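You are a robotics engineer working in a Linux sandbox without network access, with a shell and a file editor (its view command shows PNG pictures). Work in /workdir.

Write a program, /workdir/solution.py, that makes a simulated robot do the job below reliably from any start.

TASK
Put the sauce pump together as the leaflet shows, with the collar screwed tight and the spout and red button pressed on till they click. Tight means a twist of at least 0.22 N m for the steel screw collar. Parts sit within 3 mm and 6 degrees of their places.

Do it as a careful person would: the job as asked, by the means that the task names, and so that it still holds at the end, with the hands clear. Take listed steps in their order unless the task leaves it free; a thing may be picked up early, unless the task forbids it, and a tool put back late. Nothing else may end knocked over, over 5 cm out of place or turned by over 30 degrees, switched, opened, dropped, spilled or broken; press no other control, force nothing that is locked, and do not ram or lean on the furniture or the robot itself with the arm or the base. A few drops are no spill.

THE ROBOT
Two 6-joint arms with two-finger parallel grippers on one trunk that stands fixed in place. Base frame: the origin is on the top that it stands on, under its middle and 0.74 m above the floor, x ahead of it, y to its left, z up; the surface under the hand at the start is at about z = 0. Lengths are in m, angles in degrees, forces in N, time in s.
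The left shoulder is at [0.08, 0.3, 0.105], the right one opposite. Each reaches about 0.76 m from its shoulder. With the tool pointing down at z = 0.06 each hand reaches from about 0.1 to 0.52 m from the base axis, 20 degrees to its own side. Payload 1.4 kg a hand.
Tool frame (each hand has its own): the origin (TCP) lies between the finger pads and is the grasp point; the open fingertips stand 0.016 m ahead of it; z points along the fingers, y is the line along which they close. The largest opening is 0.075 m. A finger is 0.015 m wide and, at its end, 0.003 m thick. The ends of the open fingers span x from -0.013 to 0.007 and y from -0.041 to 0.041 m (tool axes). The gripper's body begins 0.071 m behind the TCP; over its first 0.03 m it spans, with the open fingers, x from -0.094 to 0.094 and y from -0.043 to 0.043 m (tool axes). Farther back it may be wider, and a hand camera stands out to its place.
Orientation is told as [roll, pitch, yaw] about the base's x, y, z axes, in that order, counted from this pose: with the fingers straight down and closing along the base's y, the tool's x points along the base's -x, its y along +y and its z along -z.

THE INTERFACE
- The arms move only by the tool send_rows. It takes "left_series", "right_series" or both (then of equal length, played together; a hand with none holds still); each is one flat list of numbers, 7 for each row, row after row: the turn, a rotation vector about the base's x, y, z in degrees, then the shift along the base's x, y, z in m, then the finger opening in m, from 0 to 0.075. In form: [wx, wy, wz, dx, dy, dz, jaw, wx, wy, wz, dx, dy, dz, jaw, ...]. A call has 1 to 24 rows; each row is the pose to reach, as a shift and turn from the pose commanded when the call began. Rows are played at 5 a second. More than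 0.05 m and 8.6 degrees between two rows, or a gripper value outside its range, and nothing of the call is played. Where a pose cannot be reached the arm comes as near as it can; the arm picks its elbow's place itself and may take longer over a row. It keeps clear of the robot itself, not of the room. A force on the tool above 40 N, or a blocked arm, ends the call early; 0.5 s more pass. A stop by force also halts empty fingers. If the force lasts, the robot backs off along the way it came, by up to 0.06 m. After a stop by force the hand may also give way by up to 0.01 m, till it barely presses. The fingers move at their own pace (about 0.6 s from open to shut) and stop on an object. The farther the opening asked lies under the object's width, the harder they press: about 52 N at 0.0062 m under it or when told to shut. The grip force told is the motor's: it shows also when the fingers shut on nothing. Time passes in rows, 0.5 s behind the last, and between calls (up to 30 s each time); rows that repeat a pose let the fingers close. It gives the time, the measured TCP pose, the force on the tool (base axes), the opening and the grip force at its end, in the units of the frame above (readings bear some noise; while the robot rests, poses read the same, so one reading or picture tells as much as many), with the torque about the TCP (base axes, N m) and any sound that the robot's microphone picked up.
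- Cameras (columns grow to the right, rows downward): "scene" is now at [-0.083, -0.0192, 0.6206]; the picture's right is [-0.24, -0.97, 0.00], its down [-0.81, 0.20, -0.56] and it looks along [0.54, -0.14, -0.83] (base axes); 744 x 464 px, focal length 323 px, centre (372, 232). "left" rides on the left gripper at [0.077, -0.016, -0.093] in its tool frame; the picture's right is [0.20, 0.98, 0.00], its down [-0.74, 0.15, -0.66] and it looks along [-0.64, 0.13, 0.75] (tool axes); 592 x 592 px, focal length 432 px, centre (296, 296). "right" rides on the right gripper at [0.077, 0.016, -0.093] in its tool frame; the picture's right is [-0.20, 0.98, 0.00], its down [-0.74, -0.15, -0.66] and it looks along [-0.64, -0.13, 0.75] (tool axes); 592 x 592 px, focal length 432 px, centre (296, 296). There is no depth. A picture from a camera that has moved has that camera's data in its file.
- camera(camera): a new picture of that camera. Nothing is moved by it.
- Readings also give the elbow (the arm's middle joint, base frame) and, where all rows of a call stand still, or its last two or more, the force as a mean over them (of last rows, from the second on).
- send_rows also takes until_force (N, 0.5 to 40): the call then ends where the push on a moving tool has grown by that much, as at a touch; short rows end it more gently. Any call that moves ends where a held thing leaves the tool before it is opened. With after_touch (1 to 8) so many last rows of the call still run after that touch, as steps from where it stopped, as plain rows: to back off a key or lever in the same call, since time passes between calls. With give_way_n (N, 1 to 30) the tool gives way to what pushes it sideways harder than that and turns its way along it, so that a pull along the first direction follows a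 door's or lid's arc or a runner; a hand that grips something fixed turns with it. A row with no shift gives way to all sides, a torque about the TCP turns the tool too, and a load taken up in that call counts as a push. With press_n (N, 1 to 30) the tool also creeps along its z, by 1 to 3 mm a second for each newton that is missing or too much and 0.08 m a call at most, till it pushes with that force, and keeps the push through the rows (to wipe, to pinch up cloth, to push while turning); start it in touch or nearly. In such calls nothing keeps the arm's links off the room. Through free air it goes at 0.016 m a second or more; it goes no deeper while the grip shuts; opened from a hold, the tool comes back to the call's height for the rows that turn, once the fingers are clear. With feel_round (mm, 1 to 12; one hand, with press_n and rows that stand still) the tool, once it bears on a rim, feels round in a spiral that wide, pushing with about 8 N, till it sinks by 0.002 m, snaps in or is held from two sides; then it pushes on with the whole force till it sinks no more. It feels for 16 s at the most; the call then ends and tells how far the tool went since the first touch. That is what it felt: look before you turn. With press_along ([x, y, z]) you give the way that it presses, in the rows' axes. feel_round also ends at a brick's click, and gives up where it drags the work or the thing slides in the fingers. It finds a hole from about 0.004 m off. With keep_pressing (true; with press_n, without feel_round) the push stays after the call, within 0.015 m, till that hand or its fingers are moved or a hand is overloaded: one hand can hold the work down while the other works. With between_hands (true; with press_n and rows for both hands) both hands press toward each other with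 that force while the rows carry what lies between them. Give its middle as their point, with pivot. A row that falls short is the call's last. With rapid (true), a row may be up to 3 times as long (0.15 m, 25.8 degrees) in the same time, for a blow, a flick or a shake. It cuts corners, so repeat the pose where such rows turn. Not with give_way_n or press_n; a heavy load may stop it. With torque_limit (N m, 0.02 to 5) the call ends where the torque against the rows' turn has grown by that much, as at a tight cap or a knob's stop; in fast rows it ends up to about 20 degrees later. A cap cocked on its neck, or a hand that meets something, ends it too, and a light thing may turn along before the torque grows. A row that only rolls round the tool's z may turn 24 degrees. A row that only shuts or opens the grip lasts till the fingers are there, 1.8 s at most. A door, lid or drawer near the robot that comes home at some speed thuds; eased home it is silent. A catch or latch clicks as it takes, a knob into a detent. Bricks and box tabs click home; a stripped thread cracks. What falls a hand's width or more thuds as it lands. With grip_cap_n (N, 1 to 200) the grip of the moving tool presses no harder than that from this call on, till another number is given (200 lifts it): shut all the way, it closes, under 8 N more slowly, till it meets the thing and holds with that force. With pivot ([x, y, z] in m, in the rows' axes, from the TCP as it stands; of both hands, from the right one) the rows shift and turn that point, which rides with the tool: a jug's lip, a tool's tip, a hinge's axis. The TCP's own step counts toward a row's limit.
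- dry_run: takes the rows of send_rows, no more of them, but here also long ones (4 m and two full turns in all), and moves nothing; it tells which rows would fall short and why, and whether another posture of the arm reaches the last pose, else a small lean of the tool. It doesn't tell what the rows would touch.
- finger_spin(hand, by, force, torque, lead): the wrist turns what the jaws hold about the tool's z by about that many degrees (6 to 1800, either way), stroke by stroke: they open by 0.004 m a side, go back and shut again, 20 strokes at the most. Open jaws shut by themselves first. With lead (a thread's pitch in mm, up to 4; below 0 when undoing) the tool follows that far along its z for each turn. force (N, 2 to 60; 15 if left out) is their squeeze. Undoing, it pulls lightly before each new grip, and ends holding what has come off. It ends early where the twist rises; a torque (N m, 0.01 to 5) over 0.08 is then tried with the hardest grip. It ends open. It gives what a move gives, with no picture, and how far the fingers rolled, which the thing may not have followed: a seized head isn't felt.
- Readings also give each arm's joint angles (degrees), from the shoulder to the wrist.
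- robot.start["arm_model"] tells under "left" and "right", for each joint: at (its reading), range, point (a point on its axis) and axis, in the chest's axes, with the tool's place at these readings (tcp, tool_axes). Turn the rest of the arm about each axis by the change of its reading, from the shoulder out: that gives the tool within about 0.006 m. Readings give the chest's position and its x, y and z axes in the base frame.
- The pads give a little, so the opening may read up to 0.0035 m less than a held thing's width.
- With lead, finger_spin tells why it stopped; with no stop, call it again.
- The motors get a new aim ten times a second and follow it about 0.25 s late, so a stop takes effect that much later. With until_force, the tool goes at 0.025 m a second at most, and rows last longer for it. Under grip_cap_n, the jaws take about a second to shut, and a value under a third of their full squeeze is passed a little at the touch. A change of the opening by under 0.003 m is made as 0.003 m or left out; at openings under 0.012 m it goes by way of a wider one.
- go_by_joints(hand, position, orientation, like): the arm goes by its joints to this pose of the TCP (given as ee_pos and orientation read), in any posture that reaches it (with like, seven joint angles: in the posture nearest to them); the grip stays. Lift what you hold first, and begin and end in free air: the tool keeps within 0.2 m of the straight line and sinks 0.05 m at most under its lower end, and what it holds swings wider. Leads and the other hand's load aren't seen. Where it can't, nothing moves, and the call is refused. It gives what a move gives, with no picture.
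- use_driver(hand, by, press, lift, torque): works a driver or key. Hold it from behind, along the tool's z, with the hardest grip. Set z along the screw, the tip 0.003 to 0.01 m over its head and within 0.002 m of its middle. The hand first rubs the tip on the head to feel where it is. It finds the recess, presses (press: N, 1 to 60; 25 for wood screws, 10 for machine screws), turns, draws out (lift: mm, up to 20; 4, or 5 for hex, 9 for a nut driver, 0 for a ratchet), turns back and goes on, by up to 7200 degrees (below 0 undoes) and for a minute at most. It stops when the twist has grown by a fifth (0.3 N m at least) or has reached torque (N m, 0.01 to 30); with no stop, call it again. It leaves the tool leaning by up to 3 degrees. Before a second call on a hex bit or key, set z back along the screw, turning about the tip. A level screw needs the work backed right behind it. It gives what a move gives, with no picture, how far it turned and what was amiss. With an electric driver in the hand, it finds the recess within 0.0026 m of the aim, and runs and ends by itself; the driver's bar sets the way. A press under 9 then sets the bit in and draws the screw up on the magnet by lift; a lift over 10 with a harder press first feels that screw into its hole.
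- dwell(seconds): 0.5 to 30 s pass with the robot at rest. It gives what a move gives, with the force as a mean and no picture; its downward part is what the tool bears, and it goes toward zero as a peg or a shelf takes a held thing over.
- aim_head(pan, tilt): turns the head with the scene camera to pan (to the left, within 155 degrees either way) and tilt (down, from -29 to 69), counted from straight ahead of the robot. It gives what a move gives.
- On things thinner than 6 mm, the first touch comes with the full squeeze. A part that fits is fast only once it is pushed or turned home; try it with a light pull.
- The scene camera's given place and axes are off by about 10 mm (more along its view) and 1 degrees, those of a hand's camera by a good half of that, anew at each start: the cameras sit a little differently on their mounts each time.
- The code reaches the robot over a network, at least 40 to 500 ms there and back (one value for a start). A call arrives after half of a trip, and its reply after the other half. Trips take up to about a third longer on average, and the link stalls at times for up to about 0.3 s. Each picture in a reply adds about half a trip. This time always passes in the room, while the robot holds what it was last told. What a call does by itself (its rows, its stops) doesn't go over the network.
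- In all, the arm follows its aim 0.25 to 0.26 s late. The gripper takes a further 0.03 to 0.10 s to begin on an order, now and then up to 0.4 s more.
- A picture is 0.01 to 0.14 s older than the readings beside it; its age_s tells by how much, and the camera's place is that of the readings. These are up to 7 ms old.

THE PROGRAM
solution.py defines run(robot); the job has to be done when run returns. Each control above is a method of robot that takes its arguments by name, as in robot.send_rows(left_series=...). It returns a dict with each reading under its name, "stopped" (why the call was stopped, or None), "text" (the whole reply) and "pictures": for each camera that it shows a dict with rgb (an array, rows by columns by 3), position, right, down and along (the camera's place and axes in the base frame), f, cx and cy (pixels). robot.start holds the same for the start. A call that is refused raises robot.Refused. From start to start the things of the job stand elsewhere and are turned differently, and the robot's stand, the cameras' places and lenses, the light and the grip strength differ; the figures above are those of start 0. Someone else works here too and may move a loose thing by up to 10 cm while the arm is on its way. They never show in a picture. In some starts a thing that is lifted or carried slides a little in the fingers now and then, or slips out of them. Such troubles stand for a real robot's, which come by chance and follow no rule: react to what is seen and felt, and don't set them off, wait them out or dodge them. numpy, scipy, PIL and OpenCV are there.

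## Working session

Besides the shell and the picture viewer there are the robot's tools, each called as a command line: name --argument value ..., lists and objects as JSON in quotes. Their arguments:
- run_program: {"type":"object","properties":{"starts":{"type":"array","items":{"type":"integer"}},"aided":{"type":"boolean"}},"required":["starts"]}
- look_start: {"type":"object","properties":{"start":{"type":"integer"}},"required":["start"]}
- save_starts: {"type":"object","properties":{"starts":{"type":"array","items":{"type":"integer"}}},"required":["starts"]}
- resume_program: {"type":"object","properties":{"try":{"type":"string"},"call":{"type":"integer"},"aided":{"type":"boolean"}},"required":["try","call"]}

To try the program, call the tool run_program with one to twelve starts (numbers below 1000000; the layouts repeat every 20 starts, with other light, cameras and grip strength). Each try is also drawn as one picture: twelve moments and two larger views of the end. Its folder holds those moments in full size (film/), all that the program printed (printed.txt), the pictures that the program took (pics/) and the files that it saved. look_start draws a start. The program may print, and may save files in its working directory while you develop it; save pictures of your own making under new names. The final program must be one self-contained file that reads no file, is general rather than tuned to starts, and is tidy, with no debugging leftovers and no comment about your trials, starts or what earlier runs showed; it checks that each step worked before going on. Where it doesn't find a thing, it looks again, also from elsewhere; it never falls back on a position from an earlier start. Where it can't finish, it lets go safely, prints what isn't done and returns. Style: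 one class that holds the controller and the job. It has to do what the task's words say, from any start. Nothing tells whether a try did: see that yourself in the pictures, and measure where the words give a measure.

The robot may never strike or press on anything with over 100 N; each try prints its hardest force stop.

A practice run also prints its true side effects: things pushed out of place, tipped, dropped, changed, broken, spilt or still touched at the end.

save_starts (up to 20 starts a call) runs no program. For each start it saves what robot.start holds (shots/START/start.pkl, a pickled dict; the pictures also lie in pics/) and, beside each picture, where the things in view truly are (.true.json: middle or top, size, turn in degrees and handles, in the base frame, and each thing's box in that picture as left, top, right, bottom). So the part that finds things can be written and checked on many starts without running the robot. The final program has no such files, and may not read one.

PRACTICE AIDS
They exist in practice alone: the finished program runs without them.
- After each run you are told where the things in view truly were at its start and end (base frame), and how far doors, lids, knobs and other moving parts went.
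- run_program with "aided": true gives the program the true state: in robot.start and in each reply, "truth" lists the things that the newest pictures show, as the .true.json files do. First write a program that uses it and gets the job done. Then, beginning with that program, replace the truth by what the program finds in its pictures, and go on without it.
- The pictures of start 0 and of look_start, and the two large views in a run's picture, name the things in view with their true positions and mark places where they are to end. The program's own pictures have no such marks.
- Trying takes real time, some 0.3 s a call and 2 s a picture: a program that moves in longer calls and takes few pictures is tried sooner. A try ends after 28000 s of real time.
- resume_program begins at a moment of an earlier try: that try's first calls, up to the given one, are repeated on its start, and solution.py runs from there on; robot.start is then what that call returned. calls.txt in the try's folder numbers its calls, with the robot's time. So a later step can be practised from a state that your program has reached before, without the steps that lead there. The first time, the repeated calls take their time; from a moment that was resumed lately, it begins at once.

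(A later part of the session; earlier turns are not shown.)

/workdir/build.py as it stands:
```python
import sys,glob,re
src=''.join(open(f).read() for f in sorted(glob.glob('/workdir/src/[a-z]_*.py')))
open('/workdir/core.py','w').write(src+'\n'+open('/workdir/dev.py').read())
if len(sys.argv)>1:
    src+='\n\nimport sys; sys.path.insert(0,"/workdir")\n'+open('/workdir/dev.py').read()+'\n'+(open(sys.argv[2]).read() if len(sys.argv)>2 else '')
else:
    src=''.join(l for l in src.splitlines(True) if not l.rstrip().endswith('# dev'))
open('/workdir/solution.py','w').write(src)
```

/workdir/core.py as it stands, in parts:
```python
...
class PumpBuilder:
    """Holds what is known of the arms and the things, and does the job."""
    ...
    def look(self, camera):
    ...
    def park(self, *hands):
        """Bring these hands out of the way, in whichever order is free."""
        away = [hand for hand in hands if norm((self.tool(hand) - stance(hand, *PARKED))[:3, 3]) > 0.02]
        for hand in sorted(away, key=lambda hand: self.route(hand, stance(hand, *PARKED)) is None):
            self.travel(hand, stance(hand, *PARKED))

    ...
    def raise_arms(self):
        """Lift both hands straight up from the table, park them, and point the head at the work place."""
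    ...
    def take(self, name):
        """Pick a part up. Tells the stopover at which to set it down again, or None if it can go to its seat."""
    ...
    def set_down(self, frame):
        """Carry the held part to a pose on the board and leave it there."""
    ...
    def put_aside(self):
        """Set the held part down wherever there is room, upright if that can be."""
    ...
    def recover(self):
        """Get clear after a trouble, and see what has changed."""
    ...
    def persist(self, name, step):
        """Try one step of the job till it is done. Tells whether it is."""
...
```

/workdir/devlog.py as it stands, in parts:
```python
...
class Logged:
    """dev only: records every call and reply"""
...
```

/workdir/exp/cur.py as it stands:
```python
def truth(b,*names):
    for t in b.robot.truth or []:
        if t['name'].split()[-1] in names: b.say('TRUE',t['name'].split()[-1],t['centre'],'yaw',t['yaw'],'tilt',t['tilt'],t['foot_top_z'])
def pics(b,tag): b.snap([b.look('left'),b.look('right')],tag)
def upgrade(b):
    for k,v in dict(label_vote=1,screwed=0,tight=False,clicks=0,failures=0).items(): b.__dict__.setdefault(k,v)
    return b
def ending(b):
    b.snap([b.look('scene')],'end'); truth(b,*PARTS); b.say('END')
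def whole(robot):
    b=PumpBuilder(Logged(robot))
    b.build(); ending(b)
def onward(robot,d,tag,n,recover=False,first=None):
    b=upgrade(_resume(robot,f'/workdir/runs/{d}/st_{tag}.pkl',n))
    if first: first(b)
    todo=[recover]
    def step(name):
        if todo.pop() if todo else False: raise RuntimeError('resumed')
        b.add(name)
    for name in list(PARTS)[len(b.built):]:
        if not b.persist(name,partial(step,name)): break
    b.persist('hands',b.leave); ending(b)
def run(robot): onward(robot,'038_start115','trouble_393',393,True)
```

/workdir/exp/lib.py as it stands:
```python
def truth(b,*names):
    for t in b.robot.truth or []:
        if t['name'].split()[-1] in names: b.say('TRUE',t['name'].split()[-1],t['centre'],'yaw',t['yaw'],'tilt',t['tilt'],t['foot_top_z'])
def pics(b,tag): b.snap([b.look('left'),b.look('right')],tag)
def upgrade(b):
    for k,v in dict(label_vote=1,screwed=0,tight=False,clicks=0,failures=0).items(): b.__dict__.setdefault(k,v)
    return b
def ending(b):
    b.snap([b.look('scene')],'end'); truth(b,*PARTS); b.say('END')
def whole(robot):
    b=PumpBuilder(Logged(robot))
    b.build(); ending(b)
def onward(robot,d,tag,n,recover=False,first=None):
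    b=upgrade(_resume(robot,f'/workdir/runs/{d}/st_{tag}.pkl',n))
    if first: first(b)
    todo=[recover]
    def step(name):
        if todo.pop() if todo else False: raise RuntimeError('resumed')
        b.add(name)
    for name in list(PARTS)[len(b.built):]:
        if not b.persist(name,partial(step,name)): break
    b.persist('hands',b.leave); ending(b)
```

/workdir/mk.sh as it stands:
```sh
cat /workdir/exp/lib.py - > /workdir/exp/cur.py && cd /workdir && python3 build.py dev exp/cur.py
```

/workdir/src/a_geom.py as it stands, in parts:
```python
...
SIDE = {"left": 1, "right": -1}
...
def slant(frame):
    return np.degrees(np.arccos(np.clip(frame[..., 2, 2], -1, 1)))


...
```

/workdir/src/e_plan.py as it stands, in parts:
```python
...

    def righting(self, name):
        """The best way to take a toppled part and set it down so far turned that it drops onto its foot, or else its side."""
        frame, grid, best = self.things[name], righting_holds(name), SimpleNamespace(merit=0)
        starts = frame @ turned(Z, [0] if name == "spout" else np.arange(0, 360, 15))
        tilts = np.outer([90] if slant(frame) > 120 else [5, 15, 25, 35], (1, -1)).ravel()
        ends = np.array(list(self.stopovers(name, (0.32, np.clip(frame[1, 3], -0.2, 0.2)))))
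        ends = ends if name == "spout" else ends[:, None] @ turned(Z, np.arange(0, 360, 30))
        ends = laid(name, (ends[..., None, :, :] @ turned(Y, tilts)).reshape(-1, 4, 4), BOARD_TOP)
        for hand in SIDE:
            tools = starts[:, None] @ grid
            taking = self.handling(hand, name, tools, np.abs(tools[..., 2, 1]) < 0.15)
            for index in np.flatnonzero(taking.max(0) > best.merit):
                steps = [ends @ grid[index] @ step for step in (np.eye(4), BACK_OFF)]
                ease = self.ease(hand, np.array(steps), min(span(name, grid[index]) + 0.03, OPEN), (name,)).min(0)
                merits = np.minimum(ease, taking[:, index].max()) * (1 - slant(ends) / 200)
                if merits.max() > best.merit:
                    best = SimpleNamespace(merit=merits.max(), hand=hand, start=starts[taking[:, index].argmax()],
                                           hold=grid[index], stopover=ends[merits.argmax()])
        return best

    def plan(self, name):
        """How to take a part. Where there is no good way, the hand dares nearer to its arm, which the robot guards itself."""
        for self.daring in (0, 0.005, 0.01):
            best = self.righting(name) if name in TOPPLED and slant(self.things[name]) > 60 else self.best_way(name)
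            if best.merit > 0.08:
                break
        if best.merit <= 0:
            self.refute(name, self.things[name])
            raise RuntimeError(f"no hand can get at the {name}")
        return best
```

View /workdir/v/m.png

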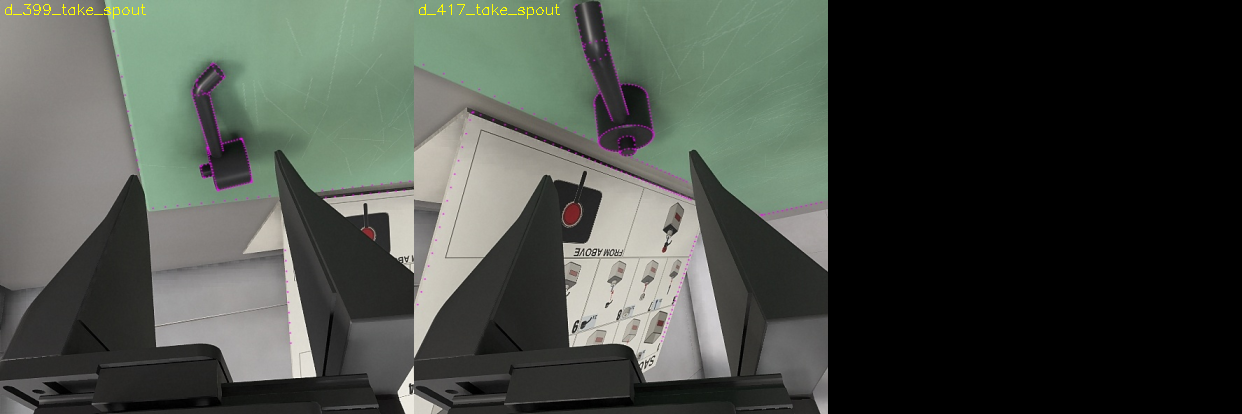

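```bash
cd /workdir && export OMP_NUM_THREADS=1 OPENBLAS_NUM_THREADS=1 && cat >> exp/lib.py <<'E'
def topple(b,name,tilts,end):
    import textwrap
    s=open('/workdir/src/e_plan.py').read(); s=s[s.index('    def righting'):s.index('    def plan')]
    s=textwrap.dedent(s).replace('[90] if slant(frame) > 120 else [5, 15, 25, 35]',str(tilts)).replace(' * (1 - slant(ends) / 200)','')
    g=dict(globals()); exec(s,g)
    def plan(n):
        p=g['righting'](b,n)
        if p.merit<=0: raise RuntimeError('cannot topple')
        return p
    b.plan=plan; st=b.mark; b.mark=b.snap=lambda *a:None
    try: stop=b.take(name); b.set_down(stop)
    finally: del b.plan,b.mark,b.snap
    del b.things[name]; b.park(*SIDE); b.look('scene'); truth(b,name)
def upright(b,name):
    b.failures=max(b.failures,1)
    for k in range(4):
        stop=b.take(name); truth(b,name)
        if stop is None: b.put_aside(); b.park(*SIDE); return
        b.set_down(stop)
        if slant(stop)>1: del b.things[name]
E
sh mk.sh <<'E'
def run(robot):
    b=PumpBuilder(Logged(robot)); b.raise_arms(); b.persist('jar',partial(b.add,'jar'))
    for name in ('button','collar','spout'):
        b.failures=1
        try:
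            topple(b,name,[88] if name!='spout' else [60,65],90)
            topple(b,name,[160,170] if name!='spout' else [140,146],180)
        except RuntimeError as e: b.say('TOPPLE',e)
        b.mark('toppled_'+name)
        for k in range(2):
            try: upright(b,name); break
            except RuntimeError as e:
                b.say('TROUBLE',e)
                try: b.recover()
                except RuntimeError as e: b.say('TROUBLE',e)
        b.look('scene'); truth(b,name)
    ending(b)
E
```

```text
(no output)
```

run_program --starts '[120,122,130]' --aided true

```text
start 120: the program ran to its end; ended at 413 s after 218 calls; force stops 0; side effects: none; picture: runs/040_start120/film.png
truly, at the start (base frame, m): steel pump jar middle [0.308, -0.114, 0.068], turned -90.0 degrees; black pump lid middle [0.354, 0.025, 0.029], turned 87.0 degrees; white pump barrel middle [0.454, 0.253, 0.065], turned -28.0 degrees; steel valve ball middle [0.262, 0.036, 0.03], turned -90.0 degrees; steel spring middle [0.496, 0.176, 0.011], turned -80.0 degrees; blue piston middle [0.483, -0.309, 0.04], turned -179.0 degrees; steel screw collar middle [0.315, -0.211, 0.025], turned 91.0 degrees; red push button middle [0.201, -0.178, 0.016], turned 123.0 degrees; green prep board middle [0.338, -0.114, 0.006], turned -90.0 degrees; sauce pump leaflet middle [0.618, -0.1, 0.133], turned -92.0 degrees; ball rest middle [0.262, 0.036, 0.018], turned -90.0 degrees
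truly, at the end (base frame, m): steel pump jar middle [0.308, -0.114, 0.068], turned -90.0 degrees; black pump lid middle [0.354, 0.025, 0.029], turned 87.0 degrees; white pump barrel middle [0.454, 0.253, 0.065], turned -28.0 degrees; steel valve ball middle [0.262, 0.036, 0.03], turned -90.0 degrees; steel spring middle [0.496, 0.176, 0.011], turned -80.0 degrees; blue piston middle [0.483, -0.309, 0.04], turned -179.0 degrees; steel screw collar middle [0.41, -0.38, 0.025], turned 105.0 degrees; black pump spout middle [0.349, -0.263, 0.029], turned -89.0 degrees; red push button middle [0.347, -0.304, 0.02], turned -10.0 degrees; green prep board middle [0.338, -0.114, 0.006], turned -90.0 degrees; ball rest middle [0.262, 0.036, 0.018], turned -90.0 degrees; sauce pump leaflet middle [0.618, -0.1, 0.133], turned -92.0 degrees

start 122: the program ran to its end; ended at 559 s after 261 calls; force stops 0; side effects: none; picture: runs/040_start122/film.png
truly, at the start (base frame, m): steel pump jar middle [0.284, 0.116, 0.068], turned -153.0 degrees; black pump lid middle [0.415, 0.298, 0.029], turned 88.0 degrees; white pump barrel middle [0.323, 0.252, 0.065], turned -106.0 degrees; steel valve ball middle [0.267, 0.256, 0.03], turned -90.0 degrees; steel spring middle [0.426, 0.459, 0.04], turned 127.0 degrees; blue piston middle [0.427, 0.097, 0.052], turned -20.0 degrees; steel screw collar middle [0.371, -0.197, 0.025], turned 61.0 degrees; black pump spout middle [0.286, -0.16, 0.029], turned 165.0 degrees; red push button middle [0.467, -0.18, 0.02], turned -108.0 degrees; ball rest middle [0.267, 0.256, 0.018], turned -90.0 degrees; green prep board middle [0.342, 0.106, 0.006], turned -90.0 degrees; sauce pump leaflet middle [0.608, 0.101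, 0.133], turned -94.0 degrees
truly, at the end (base frame, m): steel pump jar middle [0.285, 0.116, 0.068], turned -153.0 degrees; black pump lid middle [0.415, 0.298, 0.029], turned 88.0 degrees; white pump barrel middle [0.323, 0.252, 0.065], turned -106.0 degrees; steel valve ball middle [0.267, 0.256, 0.03], turned -90.0 degrees; steel spring middle [0.426, 0.459, 0.04], turned 127.0 degrees; blue piston middle [0.428, 0.097, 0.052], turned -20.0 degrees; steel screw collar middle [0.393, -0.215, 0.025], turned 75.0 degrees; black pump spout middle [0.331, -0.121, 0.029], turned -149.0 degrees; red push button middle [0.405, -0.085, 0.02], turned 135.0 degrees; ball rest middle [0.267, 0.256, 0.018], turned -90.0 degrees; green prep board middle [0.343, 0.106, 0.006], turned -90.0 degrees; sauce pump leaflet middle [0.608, 0.101, 0.133], turned -94.0 degrees

start 130: the program ran to its end; ended at 308 s after 177 calls; force stops 1, the hardest at 40 N; side effects: none; picture: runs/040_start130/film.png
truly, at the start (base frame, m): steel pump jar middle [0.31, -0.01, 0.068], turned -90.0 degrees; black pump lid middle [0.424, 0.192, 0.029], turned -107.0 degrees; white pump barrel middle [0.448, 0.306, 0.065], turned 61.0 degrees; steel valve ball middle [0.265, 0.14, 0.03], turned -90.0 degrees; steel spring middle [0.214, 0.07, 0.04], turned 158.0 degrees; blue piston middle [0.455, 0.041, 0.052], turned 158.0 degrees; steel screw collar middle [0.375, -0.233, 0.025], turned 19.0 degrees; black pump spout middle [0.319, -0.377, 0.029], turned -26.0 degrees; red push button middle [0.224, -0.137, 0.02], turned -34.0 degrees; ball rest middle [0.265, 0.14, 0.018], turned -90.0 degrees; green prep board middle [0.34, -0.01, 0.006], turned -90.0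 degrees; sauce pump leaflet middle [0.61, -0.01, 0.133], turned -90.0 degrees
truly, at the end (base frame, m): steel pump jar middle [0.31, -0.01, 0.068], turned -90.0 degrees; black pump lid middle [0.424, 0.192, 0.029], turned -107.0 degrees; white pump barrel middle [0.448, 0.306, 0.065], turned 61.0 degrees; steel valve ball middle [0.265, 0.14, 0.03], turned -90.0 degrees; steel spring middle [0.214, 0.07, 0.04], turned 158.0 degrees; blue piston middle [0.455, 0.041, 0.052], turned 158.0 degrees; steel screw collar middle [0.381, -0.248, 0.025], turned 44.0 degrees; black pump spout middle [0.261, -0.168, 0.029], turned -88.0 degrees; red push button middle [0.328, -0.298, 0.02], turned -114.0 degrees; ball rest middle [0.265, 0.14, 0.018], turned -90.0 degrees; green prep board middle [0.34, -0.01, 0.006], turned -90.0 degrees
```

```bash
cd /workdir && cat dv.sh && cat mk.sh && cat exp/lib.py && ls runs | tail -20 && wc -l src/*.py
```

```text
d=$(ls -d /workdir/runs/*_start${1}| tail -1); grep -v '   settle' $d/dev.txt | sed -n "/${2:-MARK survey}/,\$p" | cut -c1-${3:-230} | sed 's/  */ /g'; echo $d
cat /workdir/exp/lib.py - > /workdir/exp/cur.py && cd /workdir && python3 build.py dev exp/cur.py
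def truth(b,*names):
    for t in b.robot.truth or []:
        if t['name'].split()[-1] in names: b.say('TRUE',t['name'].split()[-1],t['centre'],'yaw',t['yaw'],'tilt',t['tilt'],t['foot_top_z'])
def pics(b,tag): b.snap([b.look('left'),b.look('right')],tag)
def upgrade(b):
    for k,v in dict(label_vote=1,screwed=0,tight=False,clicks=0,failures=0).items(): b.__dict__.setdefault(k,v)
    return b
def ending(b):
    b.snap([b.look('scene')],'end'); truth(b,*PARTS); b.say('END')
def whole(robot):
    b=PumpBuilder(Logged(robot))
    b.build(); ending(b)
def onward(robot,d,tag,n,recover=False,first=None):
    b=upgrade(_resume(robot,f'/workdir/runs/{d}/st_{tag}.pkl',n))
    if first: first(b)
    todo=[recover]
    def step(name):
        if todo.pop() if todo else False: raise RuntimeError('resumed')
        b.add(name)
    for name in list(PARTS)[len(b.built):]:
        if not b.persist(name,partial(step,name)): break
    b.persist('hands',b.leave); ending(b)
def topple(b,name,tilts,end):
    import textwrap
    s=open('/workdir/src/e_plan.py').read(); s=s[s.index('    def righting'):s.index('    def plan')]
    s=textwrap.dedent(s).replace('[90] if slant(frame) > 120 else [5, 15, 25, 35]',str(tilts)).replace(' * (1 - slant(ends) / 200)','')
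    g=dict(globals()); exec(s,g)
    def plan(n):
        p=g['righting'](b,n)
        if p.merit<=0: raise RuntimeError('cannot topple')
        return p
    b.plan=plan; st=b.mark; b.mark=b.snap=lambda *a:None
    try: stop=b.take(name); b.set_down(stop)
    finally: del b.plan,b.mark,b.snap
    del b.things[name]; b.park(*SIDE); b.look('scene'); truth(b,name)
def upright(b,name):
    b.failures=max(b.failures,1)
    for k in range(4):
        stop=b.take(name); truth(b,name)
        if stop is None: b.put_aside(); b.park(*SIDE); return
        b.set_down(stop)
        if slant(stop)>1: del b.things[name]
037_start107
037_start108
037_start116
037_start117
037_start119
038_start102
038_start105
038_start109
038_start110
038_start111
038_start112
038_start113
038_start114
038_start115
038_start118
038_start127
039_start115
040_start120
040_start122
040_start130
   434 src/a_geom.py
   386 src/b_vision.py
   157 src/c_motion.py
   282 src/d_see.py
   212 src/e_plan.py
   115 src/f_job.py
   156 src/g_parts.py
   250 src/h_job.py
  1992 total
```

```bash
cd /workdir && cat exp/cur.py | tail -22; sh dv.sh 120 'MARK survey' 200 | head -120
```

```text
    for k in range(4):
        stop=b.take(name); truth(b,name)
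        if stop is None: b.put_aside(); b.park(*SIDE); return
        b.set_down(stop)
        if slant(stop)>1: del b.things[name]
def run(robot):
    b=PumpBuilder(Logged(robot)); b.raise_arms(); b.persist('jar',partial(b.add,'jar'))
    for name in ('button','collar','spout'):
        b.failures=1
        try:
            topple(b,name,[88] if name!='spout' else [60,65],90)
            topple(b,name,[160,170] if name!='spout' else [140,146],180)
        except RuntimeError as e: b.say('TOPPLE',e)
        b.mark('toppled_'+name)
        for k in range(2):
            try: upright(b,name); break
            except RuntimeError as e:
                b.say('TROUBLE',e)
                try: b.recover()
                except RuntimeError as e: b.say('TROUBLE',e)
        b.look('scene'); truth(b,name)
    ending(b)
[26 36s] MARK survey wall 60 cpu 22 mem 532
[26 36s] MARK jar wall 60 cpu 22 mem 532
[26 36s] TOPPLE cannot topple
[26 36s] MARK toppled_button wall 60 cpu 22 mem 532
[26 36s] take button right 0.4 lean 40 False
[30 66s] seen 0.94 [-0.9 0.6 -0.1] [-0.2 0. -0. -0. 0.1 0.2 0.5 -1. 1. ]
[33 72s] shut tcp [ 199.7 -182.9 31. ] F [-1.8 -0.9 3.3] T [-8. -5. -7.] w 38.5 g 52 | 
[34 74s] TRUE button [0.2, -0.178, 0.039] yaw 122.0 tilt 32 [0.018, 0.06]
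[34 74s] TROUBLE there is no place for the button
[38 82s] find button scene 0 False
[41 88s] find button left 0 False
[44 91s] find button left 0 False
[47 94s] find button left 0 False
[50 99s] find button left 0 False
[53 104s] find button left 0 False
[56 108s] find button left 0 False
[59 114s] find button left 0 False
[63 122s] find button right 0 False
[66 125s] find button right 0 False
[69 129s] find button right 0 False
[72 133s] find button right 0 False
[75 139s] find button right 0 False
[78 143s] find button right 0 False
[81 148s] find button right 0 False
[82 152s] TROUBLE the button can't be found
[84 152s] TRUE button [0.331, -0.299, 0.342] yaw -7.0 tilt 13 [0.329, 0.354]
[84 152s] take collar right 0.88 lean 40 [ 31.9 -27.1]
[87 158s] seen 0.81 [-0.5 -0.2 0. ] [-0.3 -0.1 -0.2 -0.3 0.7 -0.2 1.9 0.2 1.7]
[90 165s] shut tcp [ 315.9 -218.4 30.5] F [ 1.1 -0.3 -0. ] T [0. 1. 0.] w 48.4 g 52 | 
[95 178s] down tcp [ 313.6 -284.8 54.5] F [-1. -1. 6.3] T [-3. 3. 2.] w 48.4 g 52 | 
[96 180s] relaxed tcp [ 314.1 -284.5 55.8] F [-0.2 -0.1 -0.2] T [5. 1. 2.] w 48.4 g 53 | 
[101 190s] TRUE collar [0.308, -0.273, 0.036] yaw -34.0 tilt 90 [0.002, 0.071]
[102 190s] find collar scene 37 [ 303. -283.9 36.6]
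[102 190s] take collar right 0.93 lean 125 [ 29.9 -33.1]
[105 199s] seen 0.62 [-0.7 0.1 0. ] [-0.2 -0.1 -0.2 -0.3 0.9 0.1 0.7 -0.2 0.8]
[108 205s] shut tcp [ 305. -280.5 46. ] F [ 0.9 -0.6 0.8] T [-1. 4. 2.] w 47.8 g 52 | 
[113 217s] down tcp [ 294.2 -340.7 41.2] F [ 0.3 -0.1 -1.5] T [-4. 1. 0.] w 47.8 g 52 | 
[114 218s] relaxed tcp [ 294.1 -341.4 40.2] F [-0.1 -0.3 2.2] T [ 2. -1. 2.] w 47.8 g 52 | 
[119 228s] TRUE collar [0.301, -0.342, 0.025] yaw 104.0 tilt 0 [0.012, 0.038]
[119 228s] MARK toppled_collar wall 290 cpu 47 mem 532
[120 228s] find collar scene 41 [ 301.9 -342.9 12. ]
[120 228s] take collar right 0.97 lean 35 False
[123 236s] seen 0.88 [-0.2 0.9 0. ] [ 0.1 -0.1 -0.1 -0.1 0.9 0.5 0.7 0.4 0.1]
[129 245s] shut tcp [ 296.7 -339.5 32. ] F [ 0.2 -0.1 0. ] T [-2. 2. -7.] w 48.1 g 52 | 
[130 246s] TRUE collar [0.299, -0.342, 0.048] yaw 105.0 tilt 1 [0.034, 0.061]
[133 252s] down tcp [ 405.1 -378.8 31.2] F [0. 0.3 0.6] T [ 1. 3. -1.] w 48.1 g 52 | 
[134 253s] relaxed tcp [ 405.2 -378.9 31.5] F [-0.1 -0.4 -1.2] T [-1. -2. -4.] w 48.1 g 52 | 
[138 259s] TRUE collar [0.41, -0.38, 0.025] yaw 105.0 tilt 0 [0.012, 0.038]
[138 259s] take spout right 0.95 lean 5 [ 37.9 -26.2]
[141 264s] seen 0.88 [-0.4 -0.5 0. ] [0.1 0.1 0. 0.1 0.4 0. 1.5 1.6 3.1]
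[145 271s] shut tcp [ 293.3 -475.6 46.1] F [ 0. -0.1 0. ] T [-2. 3. -2.] w 8.3 g 52 | 
[149 279s] down tcp [ 323.4 -262.4 42.3] F [-1. 0.2 0.4] T [3. 7. 0.] w 8.3 g 52 | 
[150 281s] relaxed tcp [ 323.4 -262.4 42.3] F [-0.5 0.4 0.3] T [ 1. 1. -4.] w 8.3 g 52 | 
[154 288s] TRUE spout [0.34, -0.258, 0.028] yaw -102.0 tilt 57 [-0.003, 0.059]
[155 288s] find spout scene 22 [ 369.5 -260.8 43. ]
[155 288s] take spout right 0.98 lean 140 [ 31.9 -27.1]
[158 296s] seen 0.51 [ 0.4 -2.2 2.6] [ 0. -0.3 -0.2 -0.5 0.5 0.2 -0.7 -1.9 -0.1]
[158 296s] find spout right 33 [ 370.1 -262. 44.9]
[161 305s] shut tcp [ 322.2 -253.5 31.5] F [ 0.5 -0.5 0.9] T [5. 4. 0.] w 8.3 g 52 | 
[165 312s] down tcp [ 270.3 -282.8 39.6] F [ 0.2 -0.8 6.1] T [ 5. -22. -1.] w 8.3 g 52 | 
[166 313s] relaxed tcp [ 270.7 -282.5 40.1] F [ 0.3 -0.4 -0.3] T [2. 0. 4.] w 8.3 g 52 | 
[170 319s] TRUE spout [0.282, -0.288, 0.023] yaw -7.0 tilt 90 [0.0, 0.046]
[170 319s] MARK toppled_spout wall 383 cpu 63 mem 532
[171 319s] find spout scene 29 [ 315.8 -274.1 28.8]
[171 319s] take spout right 0.66 lean 85 [ 37.9 -26.2]
[174 326s] seen 0.75 [-0.6 0.4 -0. ] [-0.2 -0. -0.1 -0.2 0.9 0.3 1.4 0.3 1.6]
[177 333s] shut tcp [ 264.4 -289.5 32.8] F [ 0.2 -0. 0.6] T [-1. 0. 2.] w 8.3 g 52 | 
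[178 334s] TRUE spout [0.282, -0.289, 0.047] yaw -6.0 tilt 90 [0.024, 0.069]
[181 342s] down tcp [ 382.1 -308.8 43.2] F [0. 0. 1.3] T [ 0. 2. -2.] w 8.3 g 52 | 
[182 343s] relaxed tcp [ 382.1 -308.4 43.2] F [-1. -0.6 -0.7] T [1. 2. 4.] w 8.3 g 52 | 
[186 350s] find spout scene 48 [ 373.1 -262.9 12. ]
[186 350s] take spout right 0.61 lean 10 [ 31.9 -27.1]
[189 364s] seen 0.87 [1.3 0.3 0. ] [-0.3 -0.1 -0.2 -0.3 0.2 0.1 2.2 -1.2 3. ]
[194 372s] shut tcp [ 375. -264.8 34.1] F [0.1 0.1 0.1] T [ 0. -2. -1.] w 30.9 g 52 | 
[195 374s] TRUE spout [0.377, -0.294, 0.051] yaw 9.0 tilt 0 [0.034, 0.068]
[198 382s] down tcp [ 317.8 -270.1 33. ] F [0.2 0.2 0.2] T [-1. 0. 2.] w 30.9 g 52 | 
[199 383s] relaxed tcp [ 317.4 -269.2 32.5] F [-0.7 -0.5 -1.2] T [0. 3. 1.] w 30.9 g 52 | 
[201 386s] take spout right 0.89 lean 40 False
[204 390s] seen 0.81 [0. 0.3 0. ] [ 0.2 -0. -0.1 -0.1 0.7 0.4 -0.2 -1.3 0.9]
[208 397s] shut tcp [ 314.8 -268.5 32.3] F [ 0.1 -0. 0. ] T [ 0. 0. -5.] w 30.7 g 52 | 
[209 399s] TRUE spout [0.294, -0.254, 0.054] yaw -120.0 tilt 0 [0.036, 0.071]
[212 404s] down tcp [ 375. -263. 30.4] F [ 0.6 -0.4 -0.2] T [0. 3. 1.] w 30.7 g 52 | 
[213 406s] relaxed tcp [ 375.2 -263.4 30.3] F [0.6 0.4 1.3] T [ 1. 3. -2.] w 30.7 g 53 | 
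[217 412s] TRUE spout [0.349, -0.263, 0.029] yaw -89.0 tilt 0 [0.012, 0.046]
[218 412s] TRUE jar [0.308, -0.114, 0.068] yaw -90.0 tilt 0 [0.012, 0.124]
[218 412s] TRUE lid [0.354, 0.025, 0.029] yaw 87.0 tilt 0 [0.012, 0.046]
[218 412s] TRUE barrel [0.454, 0.253, 0.065] yaw -28.0 tilt 0 [0.012, 0.117]
[218 412s] TRUE ball [0.262, 0.036, 0.03] yaw -90.0 tilt 0 [0.022, 0.038]
[218 412s] TRUE spring [0.496, 0.176, 0.011] yaw -80.0 tilt 90 [-0.003, 0.026]
[218 412s] TRUE piston [0.483, -0.309, 0.04] yaw -179.0 tilt 0 [0.0, 0.08]
[218 412s] TRUE collar [0.41, -0.38, 0.025] yaw 105.0 tilt 0 [0.012, 0.038]
[218 412s] TRUE spout [0.349, -0.263, 0.029] yaw -89.0 tilt 0 [0.012, 0.046]
[218 412s] TRUE button [0.347, -0.304, 0.02] yaw -10.0 tilt 0 [0.012, 0.027]
[218 412s] END wall 476 cpu 79 mem 532
/workdir/runs/040_start120
```

```bash
cd /workdir && cat src/a_geom.py
```

```text
"""Put a sauce pump together with two arms: jar, lid, barrel, ball, spring, piston, collar, spout, button.

Things are found by fitting their known shapes to the edges in the pictures. The same fits calibrate
the arms, and steer each part over its place while the idle hand watches from the side.
Poses are 4 x 4 matrices, lengths are in m and angles in degrees.
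"""
from collections import namedtuple
from functools import lru_cache, partial
from itertools import islice, product
from types import SimpleNamespace

import cv2
import numpy as np
from numpy.linalg import inv, norm
from scipy.optimize import least_squares
from scipy.spatial.distance import cdist
from scipy.spatial.transform import Rotation

X, Y, Z = np.eye(3)
SIDE = {"left": 1, "right": -1}
OTHER = {"left": "right", "right": "left"}


# ---------------------------------------------------------------------------------------------- poses

def unit(v):
    return np.asarray(v, float) / (norm(v, axis=-1, keepdims=True) + 1e-12)


def pose(place=(0, 0, 0), turn=np.eye(3)):
    """A pose, or a stack of them, from a place and a rotation matrix."""
    place, turn = np.asarray(place, float), np.asarray(turn, float)
    out = np.zeros(np.broadcast_shapes(place.shape[:-1], turn.shape[:-2]) + (4, 4))
    out[..., :3, :3], out[..., :3, 3], out[..., 3, 3] = turn, place, 1
    return out


def spin(axis, degrees):
    """The rotation about an axis by an angle, or a stack of them."""
    x, y, z = unit(axis)
    cross = np.array([[0, -z, y], [z, 0, -x], [-y, x, 0]])
    angle = np.radians(degrees)[..., None, None]
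    return np.eye(3) + np.sin(angle) * cross + (1 - np.cos(angle)) * (cross @ cross)


def turned(axis, degrees):
    return pose(turn=spin(axis, degrees))


def turn_of(vector):
    return Rotation.from_rotvec(vector, degrees=True).as_matrix()


def vector_of(turn):
    return Rotation.from_matrix(turn[..., :3, :3]).as_rotvec(degrees=True)


def carry(frame, points):
    """Points given in a frame, or in each of a stack of frames, as seen from outside."""
    points = np.asarray(points, float)
    origin = frame[..., :3, 3] if points.ndim == 1 else frame[..., None, :3, 3]
    return points @ np.swapaxes(frame[..., :3, :3], -1, -2) + origin


def nudged(frame, step, pivot=(0, 0, 0)):
    """The frame shifted by step[:3] and turned by step[3:] about one of its points, in the outer axes."""
    centre = carry(frame, pivot)
    return pose(centre + step[..., :3], turn_of(step[..., 3:])) @ pose(-centre) @ frame


def between(first, last, share):
    """The poses at these shares of the straight way from one pose to another."""
    share = np.asarray(share, float)
    twist = vector_of(last[:3, :3] @ first[:3, :3].T)
    return pose(first[:3, 3] + share[..., None] * (last - first)[:3, 3], spin(twist, share * norm(twist)) @ first[:3, :3])


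def bearing(direction):
    return np.degrees(np.arctan2(direction[..., 1], direction[..., 0]))


def slant(frame):
    return np.degrees(np.arccos(np.clip(frame[..., 2, 2], -1, 1)))


def wrapped(degrees, period=360):
    return (degrees + period / 2) % period - period / 2


def ramp(value, low, high):
    return np.clip((value - low) / (high - low), 0, 1)


def tool_turn(azimuth, lean):
    """The tool's axes when its fingers point down, leaning towards an azimuth with the camera behind."""
    return spin(Z, np.asarray(azimuth, float)) @ spin(Y, -np.asarray(lean, float)) @ np.diag([-1., 1, -1])


# ----------------------------------------------------------------------------------------------- arms

UPPER_ARM, FOREARM, FOREARM_RISE, WRIST = 0.264, 0.245, 0.060, 0.074
SHOULDER = np.array([0.02, 0, 0.105])
TOOL = pose((0.1663, 0, -0.0441), spin(Y, 90))
JOINT_LOW = np.array([-140, -86, -66, -86, -80, -115.])
JOINT_HIGH = np.array([140, 116, 83, 86, 80, 115.])
FOOT_PLATE = (0.033, 0.097)  # the half sides of the plate that an arm stands on
LINK_RADII = np.repeat([0.04, 0.048, 0.053, 0.034, 0.05, 0.04], [8, 1, 2, 6, 1, 11])
SHOULDER_BEADS, ELBOW_BEADS = 14, 18  # how many of the links' spheres lie about the shoulder, and up to the elbow


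def arm_foot(hand):
    return np.array([0.06, 0.3 * SIDE[hand], 0])


def forward(joints):
    """The tool's pose, and the two ends of the plinth, post, upper arm, forearm and wrist motor, from the arm's foot."""
    q = np.asarray(joints, float)
    shoulder = turned(Z, q[..., 0]) @ pose(SHOULDER, spin(Y, q[..., 1]))
    elbow = shoulder @ pose(UPPER_ARM * Z, spin(Y, q[..., 2]))
    wrist = elbow @ pose((FOREARM, 0, FOREARM_RISE), spin(Y, q[..., 3]))
    hand = wrist @ pose(WRIST * X, spin(Z, q[..., 4]) @ spin(X, q[..., 5]))
    top = shoulder[..., :3, 3]
    ends = [(0, -0.076, 0.046), (0, 0.076, 0.046), top * (1, 1, 0), top, top, elbow[..., :3, 3],
            carry(elbow, FOREARM_RISE * Z), wrist[..., :3, 3], hand[..., :3, 3], carry(wrist, WRIST * X + 0.065 * Z)]
    return hand @ TOOL, np.stack(np.broadcast_arrays(*ends), -2)


def inverse(tool):
    """The joint angles for a tool pose given from the arm's foot; NaN where it is too far."""
    hand = tool @ inv(TOOL)
    swing = bearing(hand[..., :3, 3])
    hand = turned(Z, -swing) @ hand
    pitch = np.arctan2(-hand[..., 2, 0], hand[..., 0, 0])
    yaw = np.arcsin(np.clip(hand[..., 1, 0], -1, 1))
    roll = np.arctan2(-hand[..., 1, 2], hand[..., 1, 1])
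    out = hand[..., 0, 3] - WRIST * np.cos(pitch) - SHOULDER[0]
    up = hand[..., 2, 3] + WRIST * np.sin(pitch) - SHOULDER[2]
    length = np.hypot(FOREARM, FOREARM_RISE)
    cosine = (out ** 2 + up ** 2 - UPPER_ARM ** 2 - length ** 2) / (2 * UPPER_ARM * length)
    bend = np.arccos(np.where(np.abs(cosine) < 1, cosine, np.nan))
    shoulder = np.arctan2(out, up) - np.arctan2(length * np.sin(bend), UPPER_ARM + length * np.cos(bend))
    elbow = bend - np.arctan2(FOREARM, FOREARM_RISE)
    angles = np.degrees([shoulder, elbow, pitch - shoulder - elbow, yaw, roll])
    return np.stack([swing, *wrapped(angles)], -1)


def joint_room(joints):
    """Degrees left to the nearest end of a joint's range; negative where the pose is out of reach."""
    return np.nan_to_num(np.minimum(joints - JOINT_LOW, JOINT_HIGH - joints).min(-1), nan=-99)


def joint_way(stops, step):
    """Joint angles along straight legs between the stops, so close that the tool goes a step at the most."""
    way = [np.array(stops[:1])]
    for first, last in zip(stops, stops[1:]):
        tools = forward(np.linspace(first, last, 11))[0]
        shift = norm(np.diff(tools[:, :3, 3], axis=0), axis=1).max()
        turn = norm(vector_of(tools[1:] @ inv(tools[:-1])), axis=1).max()
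        way.append(np.linspace(first, last, 2 + int(10 * max(shift, turn / 200) / step))[1:])
    return np.vstack(way)


OPEN = 0.075
# Cross-sections of a finger from its tip back: z, highest x, lowest x, inner y, outer y.
FINGER = np.array([[16, 6.3, -4.2, 0.3, 3.1], [8, 7.2, -10.6, 0, 3.9], [-3, 6.9, -20.4, 0.3, 6], [-15, 7.6, -31, 1, 8.1],
                   [-30, 7.4, -44.1, 1.8, 14.7], [-45, 7.5, -56, 2.4, 20.9], [-60, 7.6, -68, 3, 26.6],
                   [-71, 7.6, -80, 3, 28]]) / 1000


def finger_corners(opening):
    """The corners of both fingers' cross-sections in the tool frame: finger, section, corner, xyz."""
    return np.array([[[(row[i], side * (opening / 2 + row[j]), row[0]) for i in (1, 2) for j in (3, 4)]
                      for row in FINGER] for side in (1, -1)])


def beads(first, last, count, radius):
    return np.c_[np.linspace(first, last, count), np.full(count, radius)]


def body_beads(hand):
    """Spheres (x, y, z, radius) that wrap the gripper's body and its camera, in the tool frame."""
    camera = (0.084, -0.017 * SIDE[hand], -0.101)
    plate = [beads((-0.081, y, -0.086), (0, y, -0.086), 5, 0.016) for y in (-0.031, 0, 0.031)]
    return np.vstack([*plate, beads(camera, camera, 1, 0.017), beads((-0.01, 0, -0.125), camera, 8, 0.008),
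                      beads((-0.044, 0, -0.115), (-0.044, 0, -0.166), 3, 0.037)])


def finger_points(opening):
    """Points on both fingers, in the tool frame."""
    corners = finger_corners(opening)
    edges = np.concatenate([corners, (corners[:, 1:] + corners[:, :-1]) / 2], 1)
    faces = [edges[:, 2:, :2] * share + edges[:, 2:, 2:] * (1 - share) for share in (1 / 3, 2 / 3)]
    return np.vstack([points.reshape(-1, 3) for points in (edges, *faces)])


def thinned(radii):
    """Which spheres to keep for a rough test: all that have a size, and a third of the bare points."""
    return (radii > 0) | (np.arange(len(radii)) % 3 == 0)


def link_beads(ends):
    """Spheres that wrap an arm's links, from their ends."""
    parts = [np.linspace(ends[..., 2 * k, :], ends[..., 2 * k + 1, :], count, axis=-2) for k, count in enumerate((7, 3, 8, 8, 3))]
    centres = np.concatenate(parts, -2)
    return np.concatenate([centres, 0 * centres[..., :1] + LINK_RADII[:, None]], -1)


def own_gap(spheres, tools, ends):
    """The least gap from spheres that ride on a tool to its arm up to the elbow, in each of a stack of postures."""
    own = carry(inv(tools), link_beads(ends)[:, :ELBOW_BEADS, :3])
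    gaps = cdist(own.reshape(-1, 3), spheres[:, :3]) - spheres[:, 3]
    return (gaps.min(1).reshape(len(own), -1) - LINK_RADII[:ELBOW_BEADS]).min(1) - 0.005


# --------------------------------------------------------------------------------------------- things

# A piece is a rounded rectangle (half sides a and b, grown by radius) drawn out from low to high along z.
Piece = namedtuple("Piece", "radius low high bore a b frame", defaults=(0, 0, 0, None))
BOARD_TOP = 0.012
SHAPES = {
    "board": (Piece(0.001, 0, 0.0114, 0, 0.129, 0.379),),
    "leaflet": (Piece(0.001, -0.001, 0, 0, 0.149, 0.209, pose((0.0748, 0, 0.137), spin(Y, -60))),),
    "jar": (Piece(0.012, 0.002, 0.112, 0.0095, 0.048, 0.038),),
    "lid": (Piece(0.0085, 0.0005, 0.009, 0, 0.048, 0.038), Piece(0.0197, 0.012, 0.0338, 0.0155),
            Piece(0.014, 0.0092, 0.0118, 0, 0.048, 0.038)),
    "barrel": (Piece(0.015, 0.0008, 0.099), Piece(0.019, 0.0985, 0.105, 0.0124)),
    "rest": (Piece(0.02, 0.0005, 0.0103),),
    "ball": (Piece(0.008, 0, 0.016),),
    "spring": (Piece(0.0113, 0.0003, 0.0543),),
    "piston": (Piece(0.012, 0.0007, 0.0145), Piece(0.0059, 0.0145, 0.0795)),
    "collar": (Piece(0.0246, 0.0002, 0.0245), Piece(0.023, 0.025, 0.0262, 0.0064)),
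    "spout": (Piece(0.016, 0.0008, 0.0257), Piece(0.0045, 0.026, 0.0337),
              Piece(0.0046, 0.015, 0.066, frame=pose((0, 0, 0.02), spin(X, 90))),
              Piece(0.0045, 0.002, 0.0145, frame=pose((0, -0.066, 0.02), spin(X, 146)))),
    "button": (Piece(0.02, 0.0005, 0.012), Piece(0.017, 0.0149, 0.015)),
}


# How each part is handled, in the order of the leaflet. seat is the height of its foot over the jar's when it is in
# place. pinch is the height on the part that is gripped, depths tell how far ahead of the TCP that may lie.
Part = namedtuple("Part", "base seat width pinch depths lean")
PARTS = {
    "jar": Part("board", 0, 0.0025, 0.096, (0.004,), 20),
    "lid": Part("jar", 0.104, 0.0394, 0.0255, (0.007,), 25),
    "barrel": Part("lid", 0.041, 0.038, 0.102, (0.008, 0.0115), 35),
    "ball": Part("barrel", 0.047, 0.016, 0.008, (0.0115, 0.0125), 5),
    "spring": Part("barrel", 0.063, 0.024, 0.042, (0.004, 0.0115), 35),
    "piston": Part("barrel", 0.118, 0.0116, 0.063, (0.002, 0.0115), 35),
    "collar": Part("piston", 0.125, 0.049, 0.0145, (0.007, 0.011, 0.015), 30),
    "spout": Part("piston", 0.184, 0.032, 0.0145, (0.007, 0.011, 0.015), 35),
    "button": Part("spout", 0.21, 0.04, 0.01, (0.0105, 0.013), 35),
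}
PERIOD = {"jar": 180, "lid": 180, "spout": 360}  # the turn after which a thing that isn't round looks the same
SLENDER = {"barrel": 87.7, "spring": 90, "piston": 95.3}  # the slant at which they lie
HOLLOW = {"collar": 0.021}  # how far a part passes over the top of its base before it meets it
# How the squat parts lie when they have fallen over.
TOPPLED = {"collar": spin(Y, [90, 180]), "button": spin(Y, [90, 180]),
           "spout": [spin(X, dip) @ spin(Y, side * roll) for dip, roll in ((8.9, 90), (8, 146)) for side in (1, -1)]}


def hold(name, azimuth, lean, depth):
    """The tool's pose in the frame of a part that it grips."""
    return pose(Z * PARTS[name].pinch, tool_turn(azimuth, lean)) @ pose(-np.multiply.outer(depth, Z))


BALL_HOLD = hold("ball", 0, 30, 0.011)  # the ball has no upright, so it is seated like this however it was taken


@lru_cache(maxsize=16)
def holds(name):
    """All holds of a part, by place and kind, and how well each suits it.

    The jar is held by a wall, the others round their axis. The last two places on the spout are on its nozzle.
    """
    part = PARTS[name]
    leans = np.arange(-110, 111, 10) + part.lean % 10 if name in SLENDER else np.arange(-25, 61, 5)
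    leans, depths = np.array(list(product(leans, part.depths))).T
    liking = 1 - np.abs(leans - part.lean) / 200 - (depths - part.depths[0]) * 15
    if name == "jar":
        walls = [turned(Z, 90 * k) @ pose((0.0488, 0.0588)[k % 2] * Y) for k in range(4)]
        return np.array([wall @ hold(name, azimuth, leans, depths) for wall in walls for azimuth in (0, 180)]), liking
    grid = hold(name, np.arange(0, 360, 10)[:, None], leans, depths)
    if name == "spout":
        grid = np.concatenate([grid, pose((0, -0.05, 0.0055)) @ grid[[9, 27]]])
        liking = liking - 0.3 * np.abs(grid[..., 1, 1]) - 0.5 * by_nozzle(grid)
    if name == "ball":  # finger tips that touch its rest push it away
        liking = liking * ramp(carry(grid, finger_points(part.width))[..., 2].min(-1), 0, 0.0035) ** 2
    inner = finger_corners(0.004)[:, :5, ::2]
    inner = np.linspace(*np.moveaxis(np.linspace(inner[:, :-1], inner[:, 1:], 4), 3, 0), 10).reshape(-1, 3)
    inner = inner + np.sign(inner) * Y * span(name, grid)[..., None, None] / 2
    return grid, liking * (distance(name, carry(grid, inner)).min(-1) > 0.0012)


def righting_holds(name):
    """The holds of a part that has fallen over, from all round the axis about which it is turned back."""
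    angles = np.arange(-180, 180, 5)
    if name == "spout":
        grid = pose((0, -0.048, 0.02), spin(Y, angles[:, None, None]) @ tool_turn([[90], [270]], [0, 15, 30]))
    else:
        grid = pose(middle(name) * 0.8, tool_turn([[0], [180]], angles))
    return grid.reshape(-1, 4, 4) @ pose(-0.012 * Z)


def by_nozzle(held):
    return held[..., 1, 3] < -0.03


def span(name, held):
    """How far apart the fingers are in a hold."""
    return np.where(by_nozzle(held) & (name == "spout"), 0.009, PARTS[name].width)


def gape(name):
    """How far the fingers open for a part. For the ball they stay inside the rim of its rest."""
    return min(PARTS[name].width + (0.016 if name == "ball" else 0.03), OPEN)


def entry(name):
    """The height of a part's foot over the jar's when it is level with the top of its base."""
    return PARTS[PARTS[name].base].seat + 2 * middle(PARTS[name].base)[2]


def release_height(name, held):
    """The height of a part's foot at which it is let go: in its seat, or with the fingers just over its base."""
    tips = carry(held, finger_points(PARTS[name].width))[..., 2].min(-1)
    return np.maximum(PARTS[name].seat, (entry(name) + 0.004 - tips) * (name in ("ball", *SLENDER)))


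def alike(name, frame):
    """A thing's pose, and for the spring also the one with its ends swapped."""
    return [frame, frame @ pose(2 * middle(name), spin(X, 180))] if name == "spring" else [frame]


def middle(name):
    return Z * max(piece.high for piece in SHAPES[name][:2]) / 2


def within(piece, points):
    return points if piece.frame is None else (points - piece.frame[:3, 3]) @ piece.frame[:3, :3]


def without(piece, points):
    return points if piece.frame is None else carry(piece.frame, points)


@lru_cache(maxsize=4096)
def rim(radius, a, b, step):
    """Points about a step apart round a rounded rectangle, and the outward normals there."""
    count = max(3, int(np.pi / 2 * radius / step))
    points, normals = [], []
    for k, (sx, sy) in enumerate(((1, 1), (-1, 1), (-1, -1), (1, -1))):
        angle = (k + (np.arange(count) + 0.5) / count) * np.pi / 2
        normals.append(np.c_[np.cos(angle), np.sin(angle)])
        points.append(normals[-1] * radius + (sx * a, sy * b))
        half, out = (a, b)[k % 2], np.array(((0, 1), (-1, 0), (0, -1), (1, 0))[k], float)
        along = np.linspace(-half, half, 2 * int(2 * half / step) + 1)[1::2]
        normals.append(np.tile(out, (len(along), 1)))
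        points.append(out * ((b, a)[k % 2] + radius) + along[:, None] * np.abs(out[::-1]))
    return np.vstack(points), np.vstack(normals)


def at_height(points, height):
    return np.column_stack([points, np.full(len(points), height)])


@lru_cache(maxsize=64)
def skin(name):
    """Points on a thing's surface, one array for each piece."""
    out = []
    for piece in SHAPES[name]:
        ring = rim(piece.radius, piece.a, piece.b, 0.006 + piece.b / 8)[0]
        heights = np.linspace(piece.low, piece.high, 2 + int((piece.high - piece.low) / 0.012))
        out.append(without(piece, np.vstack([at_height(ring, height) for height in heights])))
    return out


@lru_cache(maxsize=64)
def core(name):
    """Points well inside a thing."""
    out = []
    for piece in SHAPES[name]:
        ring = rim(piece.radius, piece.a, piece.b, 0.012 + piece.b / 3)[0] * 0.7
        heights = np.linspace(piece.low, piece.high, 3 + int((piece.high - piece.low) / 0.015))[1:-1]
        out += [without(piece, at_height(ring, height)) for height in heights]
    return np.vstack(out)


@lru_cache(maxsize=64)
def size(name):
    return norm(np.vstack(skin(name)) - middle(name), axis=1).max()


def distance(name, points, hollow=False):
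    """The signed distance from points, given in a thing's frame, to the thing."""
    out = np.inf
    for piece in SHAPES[name]:
        local = within(piece, points)
        x, y = np.abs(local[..., 0]) - piece.a, np.abs(local[..., 1]) - piece.b
        core = np.hypot(np.maximum(x, 0), np.maximum(y, 0)) + np.minimum(np.maximum(x, y), 0)
        side = np.maximum(core - piece.radius, piece.bore - core) if hollow else core - piece.radius
        end = np.maximum(piece.low - local[..., 2], local[..., 2] - piece.high)
        out = np.minimum(out, np.hypot(np.maximum(side, 0), np.maximum(end, 0)) + np.minimum(np.maximum(side, end), 0))
    return out


def floor_under(board, points, inset=0):
    """The height of the board or the table under points."""
    piece, local = SHAPES["board"][0], carry(inv(board), points)
    return BOARD_TOP * (np.abs(local[..., :2]) < np.array([piece.a, piece.b]) + piece.radius - inset).all(-1)


def board_edge(board, point):
    """How far a point lies inside the board's nearest edge, and that edge's outward direction."""
    piece, local = SHAPES["board"][0], carry(inv(board), point)
    depth = np.array([piece.a, piece.b]) - np.abs(local[:2])
    k = depth.argmin()
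    return depth[k], board[:3, k] * np.sign(local[k])


def same_place(name, first, second, slack=1):
    """Whether two poses of a thing are about the same, given its symmetry."""
    step = inv(first) @ second
    tip = min(slant(step), 180 - slant(step)) if name == "spring" else slant(step) * (name != "ball")
    twist = wrapped(bearing(step[:3, 0]), PERIOD[name]) if name in PERIOD else 0
    return max(norm(carry(step, middle(name)) - middle(name)) / 0.005, tip / 10, abs(twist) / 8) < slack


def lowest(name, frame):
    return carry(frame, np.vstack(skin(name)))[..., 2].min(-1) - SHAPES[name][0].low


def laid(name, frame, floor):
    """The pose lowered or raised till the thing's lowest point is at the floor's height."""
    return pose(Z * (floor - lowest(name, frame))[..., None]) @ frame
```

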